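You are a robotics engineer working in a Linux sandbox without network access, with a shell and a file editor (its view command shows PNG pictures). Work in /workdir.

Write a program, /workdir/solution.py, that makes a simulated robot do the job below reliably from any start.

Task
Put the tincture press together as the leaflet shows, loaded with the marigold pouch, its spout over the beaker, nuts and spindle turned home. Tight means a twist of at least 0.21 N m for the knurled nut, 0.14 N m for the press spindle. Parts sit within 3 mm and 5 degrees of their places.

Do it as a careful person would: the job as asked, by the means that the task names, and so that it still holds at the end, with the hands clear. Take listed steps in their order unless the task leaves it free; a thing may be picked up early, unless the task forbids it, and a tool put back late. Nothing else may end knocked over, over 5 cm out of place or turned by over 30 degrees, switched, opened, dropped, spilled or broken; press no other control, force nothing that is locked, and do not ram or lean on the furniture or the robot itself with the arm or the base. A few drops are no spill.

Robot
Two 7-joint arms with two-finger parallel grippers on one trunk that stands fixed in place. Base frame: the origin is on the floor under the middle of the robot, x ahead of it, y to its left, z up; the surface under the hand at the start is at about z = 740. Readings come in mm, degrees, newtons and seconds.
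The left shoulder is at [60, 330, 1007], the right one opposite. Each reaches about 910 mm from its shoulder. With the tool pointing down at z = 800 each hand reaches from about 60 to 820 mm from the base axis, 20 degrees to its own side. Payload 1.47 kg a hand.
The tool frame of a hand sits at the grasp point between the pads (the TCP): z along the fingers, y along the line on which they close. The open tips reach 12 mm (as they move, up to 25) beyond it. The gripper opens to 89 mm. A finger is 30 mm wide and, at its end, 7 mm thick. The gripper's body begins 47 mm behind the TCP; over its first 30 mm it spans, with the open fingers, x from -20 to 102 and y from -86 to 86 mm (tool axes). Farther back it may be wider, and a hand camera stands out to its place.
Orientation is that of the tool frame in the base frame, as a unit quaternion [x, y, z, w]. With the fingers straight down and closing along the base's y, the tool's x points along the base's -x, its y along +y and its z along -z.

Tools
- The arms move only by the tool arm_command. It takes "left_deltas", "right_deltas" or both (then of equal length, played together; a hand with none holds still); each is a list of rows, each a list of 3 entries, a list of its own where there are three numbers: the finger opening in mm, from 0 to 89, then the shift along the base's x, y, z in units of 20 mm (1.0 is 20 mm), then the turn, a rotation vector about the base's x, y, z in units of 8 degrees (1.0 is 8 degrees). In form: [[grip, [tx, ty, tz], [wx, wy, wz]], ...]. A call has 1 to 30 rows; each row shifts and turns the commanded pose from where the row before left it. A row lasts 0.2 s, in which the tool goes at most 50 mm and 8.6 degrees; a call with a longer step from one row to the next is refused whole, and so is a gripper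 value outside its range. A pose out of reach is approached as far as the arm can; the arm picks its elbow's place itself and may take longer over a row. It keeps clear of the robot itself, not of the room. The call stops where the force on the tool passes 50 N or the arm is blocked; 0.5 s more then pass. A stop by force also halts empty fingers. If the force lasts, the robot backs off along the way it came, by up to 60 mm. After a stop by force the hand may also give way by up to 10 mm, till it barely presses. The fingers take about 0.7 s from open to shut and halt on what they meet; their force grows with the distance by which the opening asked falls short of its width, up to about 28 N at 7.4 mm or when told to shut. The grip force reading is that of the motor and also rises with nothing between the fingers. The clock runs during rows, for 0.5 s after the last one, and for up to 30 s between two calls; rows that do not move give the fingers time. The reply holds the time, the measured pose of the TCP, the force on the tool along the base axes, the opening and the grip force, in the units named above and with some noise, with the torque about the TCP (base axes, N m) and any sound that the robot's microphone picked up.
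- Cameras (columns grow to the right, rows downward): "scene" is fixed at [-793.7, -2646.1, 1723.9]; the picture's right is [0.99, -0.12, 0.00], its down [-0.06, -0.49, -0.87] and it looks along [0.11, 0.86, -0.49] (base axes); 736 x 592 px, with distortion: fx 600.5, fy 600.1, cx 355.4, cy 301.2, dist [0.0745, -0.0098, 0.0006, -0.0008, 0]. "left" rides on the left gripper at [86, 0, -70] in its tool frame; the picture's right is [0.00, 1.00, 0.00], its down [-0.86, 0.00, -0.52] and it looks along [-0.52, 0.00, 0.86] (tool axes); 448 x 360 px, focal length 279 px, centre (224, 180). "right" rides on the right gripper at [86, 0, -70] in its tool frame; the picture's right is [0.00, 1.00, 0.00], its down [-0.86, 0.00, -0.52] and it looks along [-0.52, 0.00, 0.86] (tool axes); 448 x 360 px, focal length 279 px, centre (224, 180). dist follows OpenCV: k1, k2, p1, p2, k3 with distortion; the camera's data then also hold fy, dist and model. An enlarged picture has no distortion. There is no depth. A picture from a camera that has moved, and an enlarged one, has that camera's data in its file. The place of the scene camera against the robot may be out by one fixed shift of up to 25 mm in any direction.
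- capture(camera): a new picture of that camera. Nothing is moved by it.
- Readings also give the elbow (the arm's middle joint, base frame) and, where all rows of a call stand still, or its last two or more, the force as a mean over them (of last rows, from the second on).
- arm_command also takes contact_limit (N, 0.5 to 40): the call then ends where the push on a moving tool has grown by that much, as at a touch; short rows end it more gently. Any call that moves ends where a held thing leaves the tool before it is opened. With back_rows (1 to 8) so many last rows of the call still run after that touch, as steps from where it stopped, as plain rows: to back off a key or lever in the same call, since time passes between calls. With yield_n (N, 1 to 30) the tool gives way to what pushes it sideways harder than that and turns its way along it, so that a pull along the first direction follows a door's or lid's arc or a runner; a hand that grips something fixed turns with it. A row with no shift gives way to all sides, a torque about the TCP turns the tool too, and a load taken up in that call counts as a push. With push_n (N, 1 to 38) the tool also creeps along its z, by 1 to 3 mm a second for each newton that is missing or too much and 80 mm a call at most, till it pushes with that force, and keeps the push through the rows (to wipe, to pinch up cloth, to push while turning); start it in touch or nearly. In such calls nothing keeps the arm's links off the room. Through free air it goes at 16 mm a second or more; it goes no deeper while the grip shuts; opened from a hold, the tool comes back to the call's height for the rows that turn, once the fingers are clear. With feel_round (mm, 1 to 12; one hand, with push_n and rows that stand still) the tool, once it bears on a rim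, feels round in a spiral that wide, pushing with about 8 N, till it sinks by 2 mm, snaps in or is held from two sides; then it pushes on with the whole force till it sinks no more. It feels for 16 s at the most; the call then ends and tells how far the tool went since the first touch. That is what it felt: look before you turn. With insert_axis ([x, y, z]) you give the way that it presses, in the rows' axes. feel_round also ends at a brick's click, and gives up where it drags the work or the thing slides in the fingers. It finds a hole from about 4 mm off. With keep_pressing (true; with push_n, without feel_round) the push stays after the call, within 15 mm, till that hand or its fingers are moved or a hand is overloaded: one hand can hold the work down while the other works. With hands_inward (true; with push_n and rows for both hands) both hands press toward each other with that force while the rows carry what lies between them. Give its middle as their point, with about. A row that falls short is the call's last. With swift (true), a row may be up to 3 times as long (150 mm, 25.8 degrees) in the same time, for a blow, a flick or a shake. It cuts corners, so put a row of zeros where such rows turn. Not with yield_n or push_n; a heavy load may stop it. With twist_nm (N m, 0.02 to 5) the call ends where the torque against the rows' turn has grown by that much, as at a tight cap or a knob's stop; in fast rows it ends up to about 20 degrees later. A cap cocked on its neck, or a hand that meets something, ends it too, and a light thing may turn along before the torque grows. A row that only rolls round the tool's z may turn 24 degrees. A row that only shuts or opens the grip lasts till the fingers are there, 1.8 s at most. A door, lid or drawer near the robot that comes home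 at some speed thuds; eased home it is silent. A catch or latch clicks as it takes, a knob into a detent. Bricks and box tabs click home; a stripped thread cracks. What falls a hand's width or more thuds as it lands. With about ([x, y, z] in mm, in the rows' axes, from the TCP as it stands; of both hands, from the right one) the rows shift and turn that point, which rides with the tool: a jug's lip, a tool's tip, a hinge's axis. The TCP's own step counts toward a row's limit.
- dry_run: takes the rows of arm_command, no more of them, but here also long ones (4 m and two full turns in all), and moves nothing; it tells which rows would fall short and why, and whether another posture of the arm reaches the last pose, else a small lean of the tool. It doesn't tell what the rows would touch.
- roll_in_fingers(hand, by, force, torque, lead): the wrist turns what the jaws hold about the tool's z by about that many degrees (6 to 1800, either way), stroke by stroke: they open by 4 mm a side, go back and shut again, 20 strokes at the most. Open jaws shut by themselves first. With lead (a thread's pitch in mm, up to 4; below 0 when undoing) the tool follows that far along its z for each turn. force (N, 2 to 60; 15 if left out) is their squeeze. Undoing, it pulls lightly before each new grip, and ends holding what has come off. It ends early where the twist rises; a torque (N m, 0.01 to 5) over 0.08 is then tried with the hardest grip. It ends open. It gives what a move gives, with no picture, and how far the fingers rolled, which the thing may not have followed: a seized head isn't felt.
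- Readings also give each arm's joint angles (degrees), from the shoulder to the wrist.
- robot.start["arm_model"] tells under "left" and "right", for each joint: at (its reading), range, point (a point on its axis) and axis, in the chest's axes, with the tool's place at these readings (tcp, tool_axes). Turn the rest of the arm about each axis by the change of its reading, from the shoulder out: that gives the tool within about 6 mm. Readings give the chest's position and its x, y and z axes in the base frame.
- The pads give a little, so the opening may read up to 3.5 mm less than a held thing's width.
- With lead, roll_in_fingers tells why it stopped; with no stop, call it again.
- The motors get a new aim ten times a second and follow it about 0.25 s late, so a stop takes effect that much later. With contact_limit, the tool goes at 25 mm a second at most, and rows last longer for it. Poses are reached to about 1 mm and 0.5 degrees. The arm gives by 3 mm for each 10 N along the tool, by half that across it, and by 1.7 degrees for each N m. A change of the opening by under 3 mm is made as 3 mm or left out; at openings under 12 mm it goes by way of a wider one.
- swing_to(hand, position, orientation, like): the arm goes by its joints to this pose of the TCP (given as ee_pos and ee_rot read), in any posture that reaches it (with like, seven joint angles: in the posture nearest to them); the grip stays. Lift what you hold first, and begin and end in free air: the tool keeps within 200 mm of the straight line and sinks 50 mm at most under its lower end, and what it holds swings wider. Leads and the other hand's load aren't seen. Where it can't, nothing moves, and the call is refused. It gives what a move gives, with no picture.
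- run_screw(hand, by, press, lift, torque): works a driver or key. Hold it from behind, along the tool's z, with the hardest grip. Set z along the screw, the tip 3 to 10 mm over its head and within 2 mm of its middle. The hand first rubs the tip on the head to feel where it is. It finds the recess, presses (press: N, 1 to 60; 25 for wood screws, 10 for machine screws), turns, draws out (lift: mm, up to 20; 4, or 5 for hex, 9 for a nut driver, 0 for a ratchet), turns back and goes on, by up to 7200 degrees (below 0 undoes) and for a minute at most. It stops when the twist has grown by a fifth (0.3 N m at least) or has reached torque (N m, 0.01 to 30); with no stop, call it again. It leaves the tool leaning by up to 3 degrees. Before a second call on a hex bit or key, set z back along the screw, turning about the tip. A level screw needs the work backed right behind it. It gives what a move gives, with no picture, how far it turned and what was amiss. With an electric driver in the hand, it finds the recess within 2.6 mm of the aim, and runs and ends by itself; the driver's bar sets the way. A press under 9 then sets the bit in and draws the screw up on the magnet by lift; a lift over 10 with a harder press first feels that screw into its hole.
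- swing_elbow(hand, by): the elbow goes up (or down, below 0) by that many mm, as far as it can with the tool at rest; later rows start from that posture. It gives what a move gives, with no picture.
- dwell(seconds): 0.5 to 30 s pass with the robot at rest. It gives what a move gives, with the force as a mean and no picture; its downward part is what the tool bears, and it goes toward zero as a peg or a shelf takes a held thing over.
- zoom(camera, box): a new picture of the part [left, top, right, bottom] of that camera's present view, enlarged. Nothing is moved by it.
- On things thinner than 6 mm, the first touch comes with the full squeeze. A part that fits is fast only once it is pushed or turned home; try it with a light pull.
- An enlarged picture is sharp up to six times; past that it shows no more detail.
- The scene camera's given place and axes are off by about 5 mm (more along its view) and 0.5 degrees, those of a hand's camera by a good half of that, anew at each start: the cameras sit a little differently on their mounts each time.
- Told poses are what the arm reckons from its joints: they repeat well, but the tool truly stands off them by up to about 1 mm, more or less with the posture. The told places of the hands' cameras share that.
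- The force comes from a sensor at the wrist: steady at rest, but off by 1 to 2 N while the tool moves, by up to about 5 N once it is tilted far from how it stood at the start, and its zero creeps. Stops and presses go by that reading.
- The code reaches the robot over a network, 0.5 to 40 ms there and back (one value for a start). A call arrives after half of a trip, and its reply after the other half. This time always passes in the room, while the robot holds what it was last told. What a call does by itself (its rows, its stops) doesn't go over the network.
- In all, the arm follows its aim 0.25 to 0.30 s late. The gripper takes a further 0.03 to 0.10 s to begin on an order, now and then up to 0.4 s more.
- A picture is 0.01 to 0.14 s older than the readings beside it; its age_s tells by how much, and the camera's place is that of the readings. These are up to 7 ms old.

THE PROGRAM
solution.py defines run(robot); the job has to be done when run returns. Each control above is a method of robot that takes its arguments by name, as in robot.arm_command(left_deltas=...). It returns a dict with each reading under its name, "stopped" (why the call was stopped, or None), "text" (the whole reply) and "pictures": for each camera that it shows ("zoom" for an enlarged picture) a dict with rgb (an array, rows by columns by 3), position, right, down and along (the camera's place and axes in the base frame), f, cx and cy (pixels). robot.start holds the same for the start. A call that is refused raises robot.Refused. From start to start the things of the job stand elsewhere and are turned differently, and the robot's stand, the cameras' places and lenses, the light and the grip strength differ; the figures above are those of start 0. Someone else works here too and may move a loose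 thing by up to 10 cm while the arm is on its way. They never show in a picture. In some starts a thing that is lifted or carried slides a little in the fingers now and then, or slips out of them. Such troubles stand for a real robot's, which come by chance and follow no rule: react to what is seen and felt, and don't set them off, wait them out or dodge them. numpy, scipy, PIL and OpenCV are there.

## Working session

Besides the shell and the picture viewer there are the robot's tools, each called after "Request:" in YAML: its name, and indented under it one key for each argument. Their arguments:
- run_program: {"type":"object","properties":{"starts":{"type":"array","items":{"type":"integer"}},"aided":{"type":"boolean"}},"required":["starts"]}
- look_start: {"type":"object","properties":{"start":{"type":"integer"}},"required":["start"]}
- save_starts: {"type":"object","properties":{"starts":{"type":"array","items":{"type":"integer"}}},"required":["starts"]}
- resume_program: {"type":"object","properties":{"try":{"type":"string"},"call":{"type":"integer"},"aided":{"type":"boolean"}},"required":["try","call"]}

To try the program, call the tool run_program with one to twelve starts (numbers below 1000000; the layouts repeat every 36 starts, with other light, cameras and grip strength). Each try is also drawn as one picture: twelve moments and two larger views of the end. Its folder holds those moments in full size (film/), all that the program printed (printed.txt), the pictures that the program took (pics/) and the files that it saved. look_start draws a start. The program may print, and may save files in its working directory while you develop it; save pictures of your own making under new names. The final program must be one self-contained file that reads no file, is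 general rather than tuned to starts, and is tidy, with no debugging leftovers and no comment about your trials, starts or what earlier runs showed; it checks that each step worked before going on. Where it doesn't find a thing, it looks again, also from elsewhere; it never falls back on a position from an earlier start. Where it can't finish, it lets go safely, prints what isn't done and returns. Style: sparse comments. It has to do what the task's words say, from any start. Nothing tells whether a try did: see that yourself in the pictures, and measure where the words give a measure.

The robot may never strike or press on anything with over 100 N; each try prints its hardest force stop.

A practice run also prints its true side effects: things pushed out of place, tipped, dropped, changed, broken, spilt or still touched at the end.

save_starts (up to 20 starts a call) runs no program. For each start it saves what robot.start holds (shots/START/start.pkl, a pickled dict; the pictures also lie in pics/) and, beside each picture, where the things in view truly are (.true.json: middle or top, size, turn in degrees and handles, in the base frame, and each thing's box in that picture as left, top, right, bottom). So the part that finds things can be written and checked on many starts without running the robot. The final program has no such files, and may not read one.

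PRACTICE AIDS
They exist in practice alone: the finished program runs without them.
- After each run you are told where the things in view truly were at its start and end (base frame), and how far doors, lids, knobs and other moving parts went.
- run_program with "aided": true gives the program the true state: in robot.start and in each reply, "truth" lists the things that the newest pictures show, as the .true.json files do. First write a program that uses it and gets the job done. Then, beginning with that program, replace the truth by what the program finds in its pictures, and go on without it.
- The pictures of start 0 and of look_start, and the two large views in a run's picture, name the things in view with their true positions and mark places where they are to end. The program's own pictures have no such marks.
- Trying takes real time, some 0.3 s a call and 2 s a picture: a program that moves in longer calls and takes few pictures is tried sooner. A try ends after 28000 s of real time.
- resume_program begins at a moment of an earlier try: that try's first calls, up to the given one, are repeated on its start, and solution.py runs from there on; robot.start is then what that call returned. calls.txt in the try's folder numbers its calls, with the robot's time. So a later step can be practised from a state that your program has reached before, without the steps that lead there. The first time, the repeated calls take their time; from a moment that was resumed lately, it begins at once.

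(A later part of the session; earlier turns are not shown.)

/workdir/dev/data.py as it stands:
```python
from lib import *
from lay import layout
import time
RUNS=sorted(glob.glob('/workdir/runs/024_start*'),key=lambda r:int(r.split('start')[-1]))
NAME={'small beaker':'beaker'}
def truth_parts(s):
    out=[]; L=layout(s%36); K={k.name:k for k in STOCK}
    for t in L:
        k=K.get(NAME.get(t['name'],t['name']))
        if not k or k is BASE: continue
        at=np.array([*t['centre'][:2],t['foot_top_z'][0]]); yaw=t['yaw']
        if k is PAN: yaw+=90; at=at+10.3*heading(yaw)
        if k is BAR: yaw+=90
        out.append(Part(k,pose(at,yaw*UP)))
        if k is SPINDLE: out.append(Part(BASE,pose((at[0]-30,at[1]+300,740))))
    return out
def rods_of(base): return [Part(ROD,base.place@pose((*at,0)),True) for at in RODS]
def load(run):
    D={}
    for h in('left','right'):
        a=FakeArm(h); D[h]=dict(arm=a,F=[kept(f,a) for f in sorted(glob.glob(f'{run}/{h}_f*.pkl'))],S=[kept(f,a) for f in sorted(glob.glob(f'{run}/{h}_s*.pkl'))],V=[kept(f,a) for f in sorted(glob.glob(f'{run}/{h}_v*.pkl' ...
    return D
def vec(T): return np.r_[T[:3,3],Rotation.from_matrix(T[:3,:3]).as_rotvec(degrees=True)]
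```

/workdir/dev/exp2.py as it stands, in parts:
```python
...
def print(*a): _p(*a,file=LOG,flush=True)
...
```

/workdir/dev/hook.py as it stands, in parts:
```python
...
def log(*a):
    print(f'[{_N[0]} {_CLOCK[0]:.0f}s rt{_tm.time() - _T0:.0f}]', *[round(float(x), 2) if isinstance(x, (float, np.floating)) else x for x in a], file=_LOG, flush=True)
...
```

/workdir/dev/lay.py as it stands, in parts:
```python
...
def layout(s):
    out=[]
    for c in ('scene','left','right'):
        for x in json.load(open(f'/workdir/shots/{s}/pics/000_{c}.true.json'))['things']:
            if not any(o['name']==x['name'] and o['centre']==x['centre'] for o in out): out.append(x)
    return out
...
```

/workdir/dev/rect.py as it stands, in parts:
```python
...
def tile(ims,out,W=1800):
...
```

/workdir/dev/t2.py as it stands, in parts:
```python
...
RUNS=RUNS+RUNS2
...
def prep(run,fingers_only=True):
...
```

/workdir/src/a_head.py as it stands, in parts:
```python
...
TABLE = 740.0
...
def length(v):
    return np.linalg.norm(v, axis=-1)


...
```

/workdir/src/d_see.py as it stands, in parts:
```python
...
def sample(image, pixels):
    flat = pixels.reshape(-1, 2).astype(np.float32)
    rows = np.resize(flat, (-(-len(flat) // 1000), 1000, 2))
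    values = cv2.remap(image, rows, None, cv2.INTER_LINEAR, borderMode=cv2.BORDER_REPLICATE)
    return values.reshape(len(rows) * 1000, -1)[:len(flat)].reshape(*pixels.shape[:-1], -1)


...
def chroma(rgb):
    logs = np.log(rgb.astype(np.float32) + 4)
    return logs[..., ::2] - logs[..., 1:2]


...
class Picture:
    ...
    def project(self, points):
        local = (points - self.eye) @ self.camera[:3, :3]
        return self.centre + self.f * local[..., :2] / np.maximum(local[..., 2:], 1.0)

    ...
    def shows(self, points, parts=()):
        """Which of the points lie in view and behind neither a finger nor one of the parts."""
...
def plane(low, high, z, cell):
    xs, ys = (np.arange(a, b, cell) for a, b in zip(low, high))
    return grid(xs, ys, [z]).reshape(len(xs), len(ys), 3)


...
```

```bash
cd /workdir && sed -n '/^def run/,$p' runs/019_start4/solution.py; cut -c1-230 runs/019_start4/log.txt | tail -n 42; sed -n '/^def run/,$p' runs/020_start4/solution.py; cut -c1-200 runs/020_start4/log.txt | head -n 50; cut -c1-330 runs/018_start4/log.txt | tail -n 12
```

```text
def run(robot):
    t0=time.time()
    st=pickle.load(open('/workdir/shots/4/start.pkl','rb'))
    b=X(robot,st); h='right'; b.grip[h]=42
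    b.rows(h,[(42,[0,0,30],Z)]*3,'up')
    pick(b,'right','nut',(305,92),747,28,60,tilt=15); place(b,'right',AX+[0,72],985,25,90,0,step=1,tilt=15,w=28)
    truth(b,h,'nut',AX+[0,72])
    zt=(b.pos(h)+b.rot(h).apply([0,0,tip(28)]))[2]
    strokes(b,h,'nut',AX+[0,72],zt,28,45,15,90,1.25,32)
    b.rows(h,[(40,Z,Z)],'open'); b.rows(h,[(40,[0,0,30],Z)]*3,'up'); b.grip[h]=40
    print(time.time()-t0)
    pick(b,'right','spindle',(538,-230),828,28,0,tilt=15,top=1070); place(b,'right',AX,1060,100,80,0,step=2,tilt=15,w=28,top=1070)
    truth(b,h,'spindle',AX)
    print(time.time()-t0)
open 599.6 [502.5, 142.3, 964.7] [0.25, -14.82, -0.15] F [-0.2, -0.2, -0.3] T [0.02, -0.05, 0.01] g 38.4 0.1 []
close 603.8 [508.4, 135.3, 964.5] [89.97, -14.87, 0.25] F [-0.2, 0.3, -0.2] T [-0.02, 0.0, 0.02] g 27.4 27.4 []
turn 606.7 [501.6, 141.7, 964.0] [-0.03, -14.93, 0.24] F [-0.8, 2.8, 0.0] T [-0.09, -0.01, 0.04] g 27.4 28.4 []
open 607.9 [501.6, 141.5, 964.0] [-0.03, -14.93, 0.24] F [-0.2, 0.3, 0.0] T [-0.05, -0.03, 0.0] g 38.4 0.1 []
close 612.1 [508.0, 134.9, 964.4] [89.88, -14.95, -0.31] F [1.3, 0.2, -0.7] T [-0.01, -0.08, -0.02] g 27.4 27.4 []
turn 615.0 [501.3, 141.8, 964.2] [-0.07, -14.93, -0.34] F [0.6, 0.4, -0.1] T [-0.09, -0.01, 0.01] g 27.4 27.9 []
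truth nut [([508.0, 142.0, 940.0], 45.0, 0, [932.0, 948.0]), ([508.0, -2.0, 939.0], -111.0, 0, [931.0, 947.0])]
open 616.0 [501.3, 141.8, 964.2] [-0.07, -14.93, -0.34] F [0.1, 0.4, -0.1] T [-0.07, 0.0, -0.01] g 38.4 0.0 []
close 620.0 [508.2, 135.8, 964.6] [90.1, -15.11, 0.48] F [-1.0, -0.3, 0.1] T [-0.02, -0.05, 0.0] g 27.4 27.8 []
turn 623.0 [502.2, 141.7, 964.3] [-0.16, -14.93, 0.37] F [-2.7, -1.0, -0.1] T [-0.06, -0.02, 0.01] g 27.4 27.6 []
open 623.9 [502.2, 141.7, 964.2] [-0.16, -14.95, 0.37] F [0.0, 0.6, -0.1] T [-0.09, -0.01, -0.02] g 37.6 0.1 []
close 628.2 [508.2, 135.9, 963.7] [90.17, -14.95, -0.02] F [1.3, 0.3, 0.0] T [0.01, -0.08, -0.01] g 27.4 28.1 []
turn 631.1 [502.3, 141.8, 963.3] [0.12, -15.06, -0.02] F [0.2, -2.2, 0.7] T [-0.01, -0.05, -0.01] g 27.4 28.1 []
open 632.1 [501.8, 142.3, 963.1] [0.12, -15.06, -0.02] F [0.2, 0.0, -0.3] T [0.0, 0.0, 0.0] g 38.4 0.1 []
close 636.2 [508.2, 135.4, 963.2] [90.16, -15.19, 0.06] F [1.7, 0.3, 0.1] T [0.02, -0.07, 0.0] g 27.4 28.2 []
turn 639.2 [501.6, 141.8, 962.5] [0.1, -15.29, 0.1] F [3.2, 1.3, 0.0] T [0.01, -0.02, 0.05] g 27.4 28.2 []
truth nut [([508.0, 142.0, 940.0], 134.0, 0, [932.0, 948.0]), ([508.0, -2.0, 939.0], -111.0, 0, [931.0, 947.0])]
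open 640.2 [501.0, 141.6, 963.7] [-0.02, -15.29, 0.12] F [0.1, 0.1, -0.3] T [-0.02, -0.01, 0.01] g 38.4 0.1 []
close 644.2 [508.2, 135.3, 962.1] [90.37, -14.87, -0.29] F [-1.3, -2.2, 0.9] T [0.04, 0.03, 0.04] g 27.4 27.8 []
turn 647.1 [501.8, 141.9, 961.9] [0.05, -14.59, -0.35] F [-2.4, -2.6, 0.4] T [0.0, 0.02, 0.01] g 27.4 27.8 []
open 648.1 [502.2, 142.1, 962.1] [0.06, -14.59, -0.47] F [-0.4, 0.0, 0.0] T [-0.01, -0.07, 0.01] g 37.6 0.1 []
close 652.3 [508.3, 136.1, 961.8] [90.16, -15.19, 0.06] F [0.7, 0.2, 0.0] T [-0.03, -0.02, 0.02] g 27.4 28.3 []
turn 655.5 [502.2, 141.8, 961.5] [0.46, -15.17, 0.05] F [-0.8, -1.1, 0.1] T [-0.25, -0.06, -0.05] g 27.0 27.5 ['stopped in row 12 (right hand): the torque grew by the amount asked; the commanded pose is now the measured one']
held 656.7 [502.2, 141.8, 961.5] [0.47, -15.17, -0.06] F [-0.9, -1.0, 0.0] T [0.08, -0.12, -0.08] g 27.0 27.5 []
truth nut [([508.0, 142.0, 939.0], -45.0, 0, [931.0, 947.0]), ([508.0, -2.0, 939.0], -111.0, 0, [931.0, 947.0])]
open 657.7 [502.2, 141.8, 961.5] [0.47, -15.17, -0.06] F [-0.2, 0.0, -0.5] T [-0.01, -0.06, 0.01] g 39.5 0.1 []
up 659.0 [502.1, 141.7, 1051.5] [0.46, -15.17, 0.05] F [-0.4, 0.5, -0.1] T [-0.07, -0.06, -0.01] g 39.5 0.1 []
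457.07697653770447
truth spindle [([538.0, -230.0, 802.0], -90.0, 0, [744.0, 860.0])]
fine 664.9 [531.8, -229.9, 851.1] [0.15, -14.82, -0.25] F [-0.4, 0.2, 0.1] T [-0.02, -0.06, 0.01] g 53.6 0.1 []
fine 665.7 [531.7, -230.2, 852.1] [-0.05, -14.95, 0.35] F [-0.3, 0.0, -0.2] T [0.0, -0.05, 0.01] g 53.6 0.3 []
close 666.9 [531.7, -229.9, 852.0] [-0.38, -14.95, 0.28] F [-0.2, 0.3, -0.3] T [-0.04, -0.05, 0.0] g 28.1 27.5 []
still 668.0 [531.7, -230.0, 852.0] [-0.38, -14.95, 0.28] F [-0.3, 0.4, 0.0] T [-0.03, -0.04, 0.0] g 28.1 27.6 []
lifted 671.0 [531.6, -229.8, 1070.1] [0.25, -14.95, -0.15] F [-0.5, 0.1, -1.3] T [-0.01, -0.07, 0.0] g 28.1 27.9 []
truth spindle [([538.0, -230.0, 1020.0], -89.0, 1, [961.0, 1078.0])]
fine 676.1 [506.9, 63.9, 1060.8] [80.31, -15.04, -0.36] F [0.2, -0.2, -0.9] T [0.0, 0.02, 0.02] g 28.1 28.2 []
fine 676.9 [507.0, 63.5, 1059.5] [79.58, -14.99, 0.23] F [0.0, 0.0, -0.8] T [-0.04, 0.01, 0.01] g 28.1 28.1 []
down 683.5 [507.5, 63.7, 999.5] [79.58, -14.99, 0.23] F [-0.5, 0.0, -1.2] T [-0.02, -0.07, -0.01] g 28.1 27.3 []
down 685.4 [507.4, 63.5, 989.0] [79.67, -15.09, 0.14] F [-0.3, -0.4, -0.3] T [0.05, -0.01, 0.0] g 28.1 27.7 ["stopped in row 7 (right hand): the force on the tool changed by as much as was asked; the commanded pose now lies on the
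still 686.6 [507.4, 63.5, 989.0] [79.67, -15.09, 0.14] F [-0.3, -0.3, -0.3] T [0.04, -0.02, 0.01] g 28.1 28.1 []
truth spindle [([508.0, 70.0, 939.0], -10.0, 0, [881.0, 997.0])]
486.256676197052
def run(robot):
    st=pickle.load(open('/workdir/shots/4/start.pkl','rb'))
    b=X(robot,st); h='right'; b.grip[h]=0
    zt=(b.pos(h)+b.rot(h).apply([0,0,tip(28)]))[2]
    strokes(b,h,'spindle',AX,zt,28,20,15,120,2.5,32,tw=0.1)
    zt=(b.pos(h)+b.rot(h).apply([0,0,tip(28)]))[2]
    regrip(b,h,AX,zt,28,ori(80,15)); curve(b,h,28,0.3,3); t=truth(b,h,'spindle',AX); truth(b,h,'pressing',AX); truth(b,h,'crossbar',AX)
    b.rows(h,[(40,Z,Z)],'open'); b.rows(h,[(40,[0,0,30],Z)]*2,'up'); b.grip[h]=40; t=truth(b,h,'spindle',AX)
    pick(b,h,'wheel',(640,-113),750,24,11,op=38,top=1060)
    place(b,h,AX,1030,45,t['yaw']%90,38,top=1060,step=1); truth(b,h,'wheel',AX)
    q=ori(90,15); b.move(h,np.r_[AX+[0,72],1020]-q.apply([0,0,25]),q)
    b.move(h,np.r_[AX+[0,72],939]-q.apply([0,0,25]),q); b.grip[h]=0; b.rows(h,[(0,Z,Z)],'close'); curve(b,h,28,0.45,1); truth(b,h,'nut',AX+[0,72])
    b.rows(h,[(40,Z,Z)],'open'); b.rows(h,[(40,[0,0,30],Z)]*3,'up')
turn 690.8 [503.9, 73.7, 988.0] [-40.26, -14.87, 0.19] F [-0.4, -0.4, -0.4] T [0.01, -0.05, 0.04] g 28.1 27.4 [] RT478.3
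truth spindle [([508.0, 70.0, 938.0], -130.0, 0, [880.0, 996.0])] RT478.7
open 691.8 [503.7, 73.7, 986.9] [-40.26, -14.87, 0.19] F [-0.4, 0.0, 0.0] T [0.0, -0.06, 0.03] g 38.0 0.0 [] RT480.2
close 696.8 [507.4, 64.0, 989.2] [80.12, -15.02, -0.17] F [2.3, 0.2, 0.4] T [-0.04, -0.13, -0.02] g 28.1 28.4 [] RT484.6
turn 700.5 [504.1, 73.5, 988.2] [-40.13, -15.16, 0.03] F [1.9, -0.9, 1.8] T [-0.25, 0.03, 0.05] g 28.1 28.0 [] RT496.9
open 701.5 [503.2, 75.0, 987.1] [-39.96, -14.73, -0.15] F [-0.2, 0.3, 0.0] T [-0.03, -0.03, 0.01] g 38.0 0.1 [] RT498.5
close 706.2 [507.2, 63.1, 987.6] [79.88, -15.12, -0.21] F [2.7, 0.1, -0.1] T [0.02, -0.08, -0.01] g 28.1 28.0 [] RT502.8
turn 710.4 [503.1, 74.1, 986.8] [-39.87, -15.26, 0.04] F [3.3, 3.7, 1.0] T [-0.08, -0.04, 0.07] g 28.1 28.1 [] RT515.7
open 711.8 [503.1, 74.1, 986.7] [-40.01, -15.31, -0.05] F [-0.6, 0.1, -0.2] T [-0.02, -0.09, 0.02] g 38.0 0.0 [] RT518.3
close 716.7 [507.1, 61.7, 985.8] [79.82, -15.0, 0.19] F [2.9, 0.6, 0.2] T [-0.05, -0.05, -0.01] g 28.1 27.8 [] RT522.1
turn 720.9 [502.1, 74.8, 984.9] [-39.93, -15.11, 0.48] F [3.9, 6.5, -0.1] T [-0.09, 0.1, 0.09] g 28.1 28.0 [] RT535.2
truth spindle [([508.0, 70.0, 935.0], -130.0, 0, [876.0, 993.0])] RT536.0
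open 722.3 [502.2, 74.9, 984.9] [-40.08, -15.12, 0.5] F [-0.3, 0.3, 0.1] T [-0.03, -0.04, 0.01] g 38.0 0.1 [] RT538.6
close 727.1 [507.0, 62.2, 986.1] [80.0, -14.89, -0.49] F [2.4, 0.3, 0.1] T [-0.04, -0.09, -0.02] g 28.1 27.3 [] RT542.7
turn 731.2 [502.5, 74.8, 985.0] [-39.71, -14.94, -0.1] F [1.6, 6.1, 1.5] T [-0.03, 0.02, 0.08] g 28.1 27.9 [] RT555.3
open 733.0 [502.6, 74.7, 984.9] [-39.84, -14.98, -0.19] F [-0.3, 0.2, 0.0] T [-0.02, -0.04, 0.01] g 38.0 0.0 [] RT559.0
close 737.6 [507.3, 61.8, 984.2] [80.09, -14.92, 0.07] F [-0.3, -0.2, 0.1] T [0.05, -0.01, 0.02] g 28.1 28.1 [] RT562.4
turn 741.8 [502.6, 74.8, 983.3] [-40.1, -14.64, 0.09] F [-2.4, 4.1, 0.0] T [0.16, -0.06, 0.06] g 28.1 27.9 [] RT574.8
open 743.1 [502.7, 74.9, 983.4] [-40.36, -14.65, 0.12] F [-0.4, 0.2, -0.4] T [-0.02, -0.07, 0.01] g 38.0 0.0 [] RT577.3
close 747.9 [507.4, 61.4, 982.5] [80.23, -15.07, 0.23] F [-2.5, -0.1, 0.4] T [-0.01, 0.1, 0.05] g 28.1 28.2 [] RT581.0
turn 751.7 [502.0, 75.1, 981.6] [-39.25, -14.76, 0.02] F [-2.0, 5.8, -0.1] T [-0.1, 0.0, 0.06] g 28.1 28.0 [] RT592.8
truth spindle [([508.0, 70.0, 932.0], -130.0, 0, [873.0, 990.0])] RT593.2
open 753.1 [502.1, 75.1, 981.6] [-39.49, -14.8, -0.06] F [-0.5, 0.3, -0.1] T [-0.03, -0.08, 0.01] g 38.0 0.1 [] RT595.9
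close 757.6 [507.0, 60.3, 982.6] [79.86, -15.35, -0.11] F [-2.9, -0.2, 0.7] T [-0.02, 0.09, 0.03] g 28.1 28.0 [] RT599.7
turn 761.9 [501.5, 75.9, 981.7] [-39.86, -15.05, -0.04] F [-3.0, 6.5, 0.0] T [0.18, 0.07, 0.06] g 28.1 28.0 [] RT612.9
open 763.3 [501.5, 76.0, 981.8] [-39.86, -15.05, -0.04] F [-0.3, 0.1, 0.1] T [-0.02, -0.04, 0.01] g 38.0 0.1 [] RT615.7
close 768.0 [507.3, 59.5, 980.7] [80.08, -14.99, 0.16] F [-6.6, -1.2, 1.7] T [-0.03, 0.04, 0.07] g 28.1 27.7 [] RT624.1
turn 772.6 [501.1, 75.9, 979.8] [-39.46, -14.53, -0.04] F [-6.9, 7.8, 0.4] T [0.14, -0.02, 0.05] g 28.1 27.8 [] RT638.3
open 774.0 [501.3, 75.7, 979.8] [-39.46, -14.53, -0.04] F [-0.4, 0.1, 0.2] T [-0.02, -0.05, 0.0] g 38.0 0.1 [] RT640.9
close 778.8 [507.1, 59.1, 980.9] [79.51, -15.46, 0.61] F [-10.5, -1.0, 2.5] T [0.01, 0.13, 0.08] g 27.7 28.0 [] RT651.0
turn 782.9 [502.0, 75.6, 979.9] [-40.11, -14.86, 0.17] F [-7.3, 8.8, 0.5] T [0.07, 0.05, 0.04] g 27.4 28.2 [] RT664.4
truth spindle [([509.0, 70.0, 929.0], -86.0, 0, [871.0, 987.0])] RT664.8
open 784.4 [502.1, 75.5, 980.0] [-40.11, -14.86, 0.17] F [0.0, 0.5, 0.3] T [-0.06, 0.02, -0.01] g 38.4 0.2 [] RT667.7
close 789.1 [507.0, 58.6, 979.3] [79.79, -15.63, 0.42] F [-10.4, 0.1, 2.1] T [0.05, 0.17, 0.08] g 27.4 27.9 [] RT678.6
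turn 793.7 [500.8, 76.6, 978.5] [-39.6, -14.94, -0.12] F [-9.0, 10.3, 0.0] T [0.16, 0.1, 0.06] g 27.4 28.1 [] RT694.7
open 795.1 [501.1, 76.2, 978.5] [-39.5, -14.91, -0.02] F [-0.6, 0.1, 0.0] T [-0.01, -0.08, 0.01] g 38.4 0.1 [] RT697.6
close 799.8 [507.9, 58.6, 979.2] [79.28, -15.89, 0.43] F [-11.5, 0.0, 2.6] T [0.01, 0.15, 0.08] g 27.4 28.3 [] RT709.2
turn 804.4 [501.3, 76.7, 978.2] [-40.22, -15.09, -0.1] F [-10.8, 11.4, 0.2] T [0.15, 0.15, 0.04] g 27.4 27.8 [] RT725.3
open 805.8 [501.8, 76.5, 978.1] [-39.97, -14.94, -0.07] F [-0.1, 0.0, 0.0] T [0.0, 0.0, 0.01] g 38.4 0.1 [] RT728.5
close 810.3 [508.5, 56.0, 979.4] [79.48, -16.15, 0.18] F [-11.4, 0.4, 2.5] T [0.08, 0.15, 0.12] g 27.4 28.3 [] RT739.4
turn 815.5 [501.5, 77.7, 978.8] [-39.67, -14.75, 0.44] F [-6.3, 17.6, -0.3] T [0.34, 0.12, 0.18] g 27.4 27.5 [] RT756.9
truth spindle [([512.0, 70.0, 928.0], 125.0, 0, [870.0, 987.0])] RT757.4
open 817.4 [501.5, 78.7, 978.3] [-39.15, -14.6, 0.44] F [-0.6, 0.0, -0.2] T [0.0, -0.09, 0.02] g 38.4 0.0 [] RT761.4
close 822.1 [510.7, 51.8, 978.5] [78.63, -16.52, -0.15] F [-11.1, 0.7, 3.6] T [0.08, 0.26, 0.19] g 27.4 27.9 [] RT772.8
turn 825.6 [501.6, 70.2, 977.4] [7.62, -16.03, 0.2] F [3.0, 8.3, -3.5] T [-0.13, 0.01, 0.14] g 27.0 27.7 ['stopped in row 12 (right hand): the torque grew by the amount asked; the commanded pose is no
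held 826.8 [501.6, 70.2, 977.4] [7.62, -16.03, 0.2] F [1.6, 6.9, -2.7] T [0.05, -0.04, 0.12] g 27.0 28.0 [] RT788.5
truth spindle [([520.0, 73.0, 928.0], 172.0, 0, [870.0, 987.0])] RT788.9
open 828.3 [501.7, 70.2, 977.4] [7.73, -15.92, 0.19] F [-0.3, 0.1, -0.1] T [-0.02, -0.04, -0.01] g 38.4 0.1 [] RT791.9
close 831.8 [516.2, 56.3, 979.6] [78.44, -15.42, -0.57] F [15.0, -0.2, -0.1] T [0.07, -0.17, -0.28] g 27.4 28.0 [] RT798.9
curve 832.8 [515.5, 56.5, 979.5] [75.64, -15.31, -0.53] F [13.8, -1.3, 0.0] T [0.11, -0.21, -0.22] g 27.4 28.1 [] RT802.1
right_contact_force: [-0.2, 0.1, -0.4]
right_mean force: [0.1, 0.5, -0.31]
right_wrist_torque: [-0.02, -0.02, 0.0]
right_finger_gap: 41.4
right_grasp_force: 0.1
right_joint angles: [24.2, 17.4, 13.7, 96.0, -4.0, 67.7, 19.5]
right_elbow: [178.9, -263.1, 1271.1]
chest position: [0.3, 0.1, 1007.0]
chest axes: [[1.0, 0.0, 0.0], [0.0, 1.0, 0.0], [0.0, 0.0, 1.0]]
fingers rolled: 35.0
strokes: 2
stopped: the twist at the wrist rose to the torque asked for
```

```bash
cd /workdir/dev
cat > t4.py <<'E'
from t2 import *
ims=[]
for run in RUNS[::3]:
    s,D=prep(run); pics=D['left']['S']+D['right']['S']
    cells=plane((150,-700),(1200,800),TABLE,5); flat=cells.reshape(-1,3)
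    best=np.full(len(flat),9.); rough=np.full(len(flat),9.)
    for p in pics:
        shown=p.shows(flat); px=p.project(flat)
        logs=np.log(cv2.GaussianBlur(p.rgb,(0,0),1).astype(np.float32)+4)
        tex=cv2.morphologyEx(logs,cv2.MORPH_GRADIENT,np.ones((9,9),np.uint8)).max(-1)
        d=length(chroma(sample(cv2.blur(p.rgb,(5,5)),px))-p.arm.table_tint); r=sample(tex,px)[:,0]
        best=np.where(shown,np.minimum(best,d),best); rough=np.where(shown,np.minimum(rough,r),rough)
    for v,k in((best,.4),(rough,.5)):
        im=cv2.applyColorMap((np.clip(v/k,0,1)*255).astype(np.uint8).reshape(cells.shape[:2])[::-1,::-1].copy(),cv2.COLORMAP_TURBO)[...,::-1]
        ims.append(cv2.resize(im,None,fx=1.48,fy=1.48))
    print(s,[D[h]['arm'].table_tint for h in D],[ (t['name'],t['centre'],t['yaw']) for t in layout(s%36) if 'leaf' in t['name'] or 'jar' in t['name']])
tile(ims,'/tmp/a.png')
E
python t4.py
```

```text
8 [array([ 0.18, -0.23], dtype=float32), array([ 0.16, -0.3 ], dtype=float32)] []
17 [array([ 0.15, -0.22], dtype=float32), array([ 0.16, -0.25], dtype=float32)] []
24 [array([ 0.2 , -0.29], dtype=float32), array([ 0.24, -0.33], dtype=float32)] [('leaflet', [731.0, 79.0, 873.0], -84.0)]
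32 [array([ 0.2 , -0.24], dtype=float32), array([ 0.2 , -0.24], dtype=float32)] []
37 [array([ 0.17, -0.28], dtype=float32), array([ 0.17, -0.29], dtype=float32)] []
45 [array([ 0.22, -0.31], dtype=float32), array([ 0.22, -0.33], dtype=float32)] []
```

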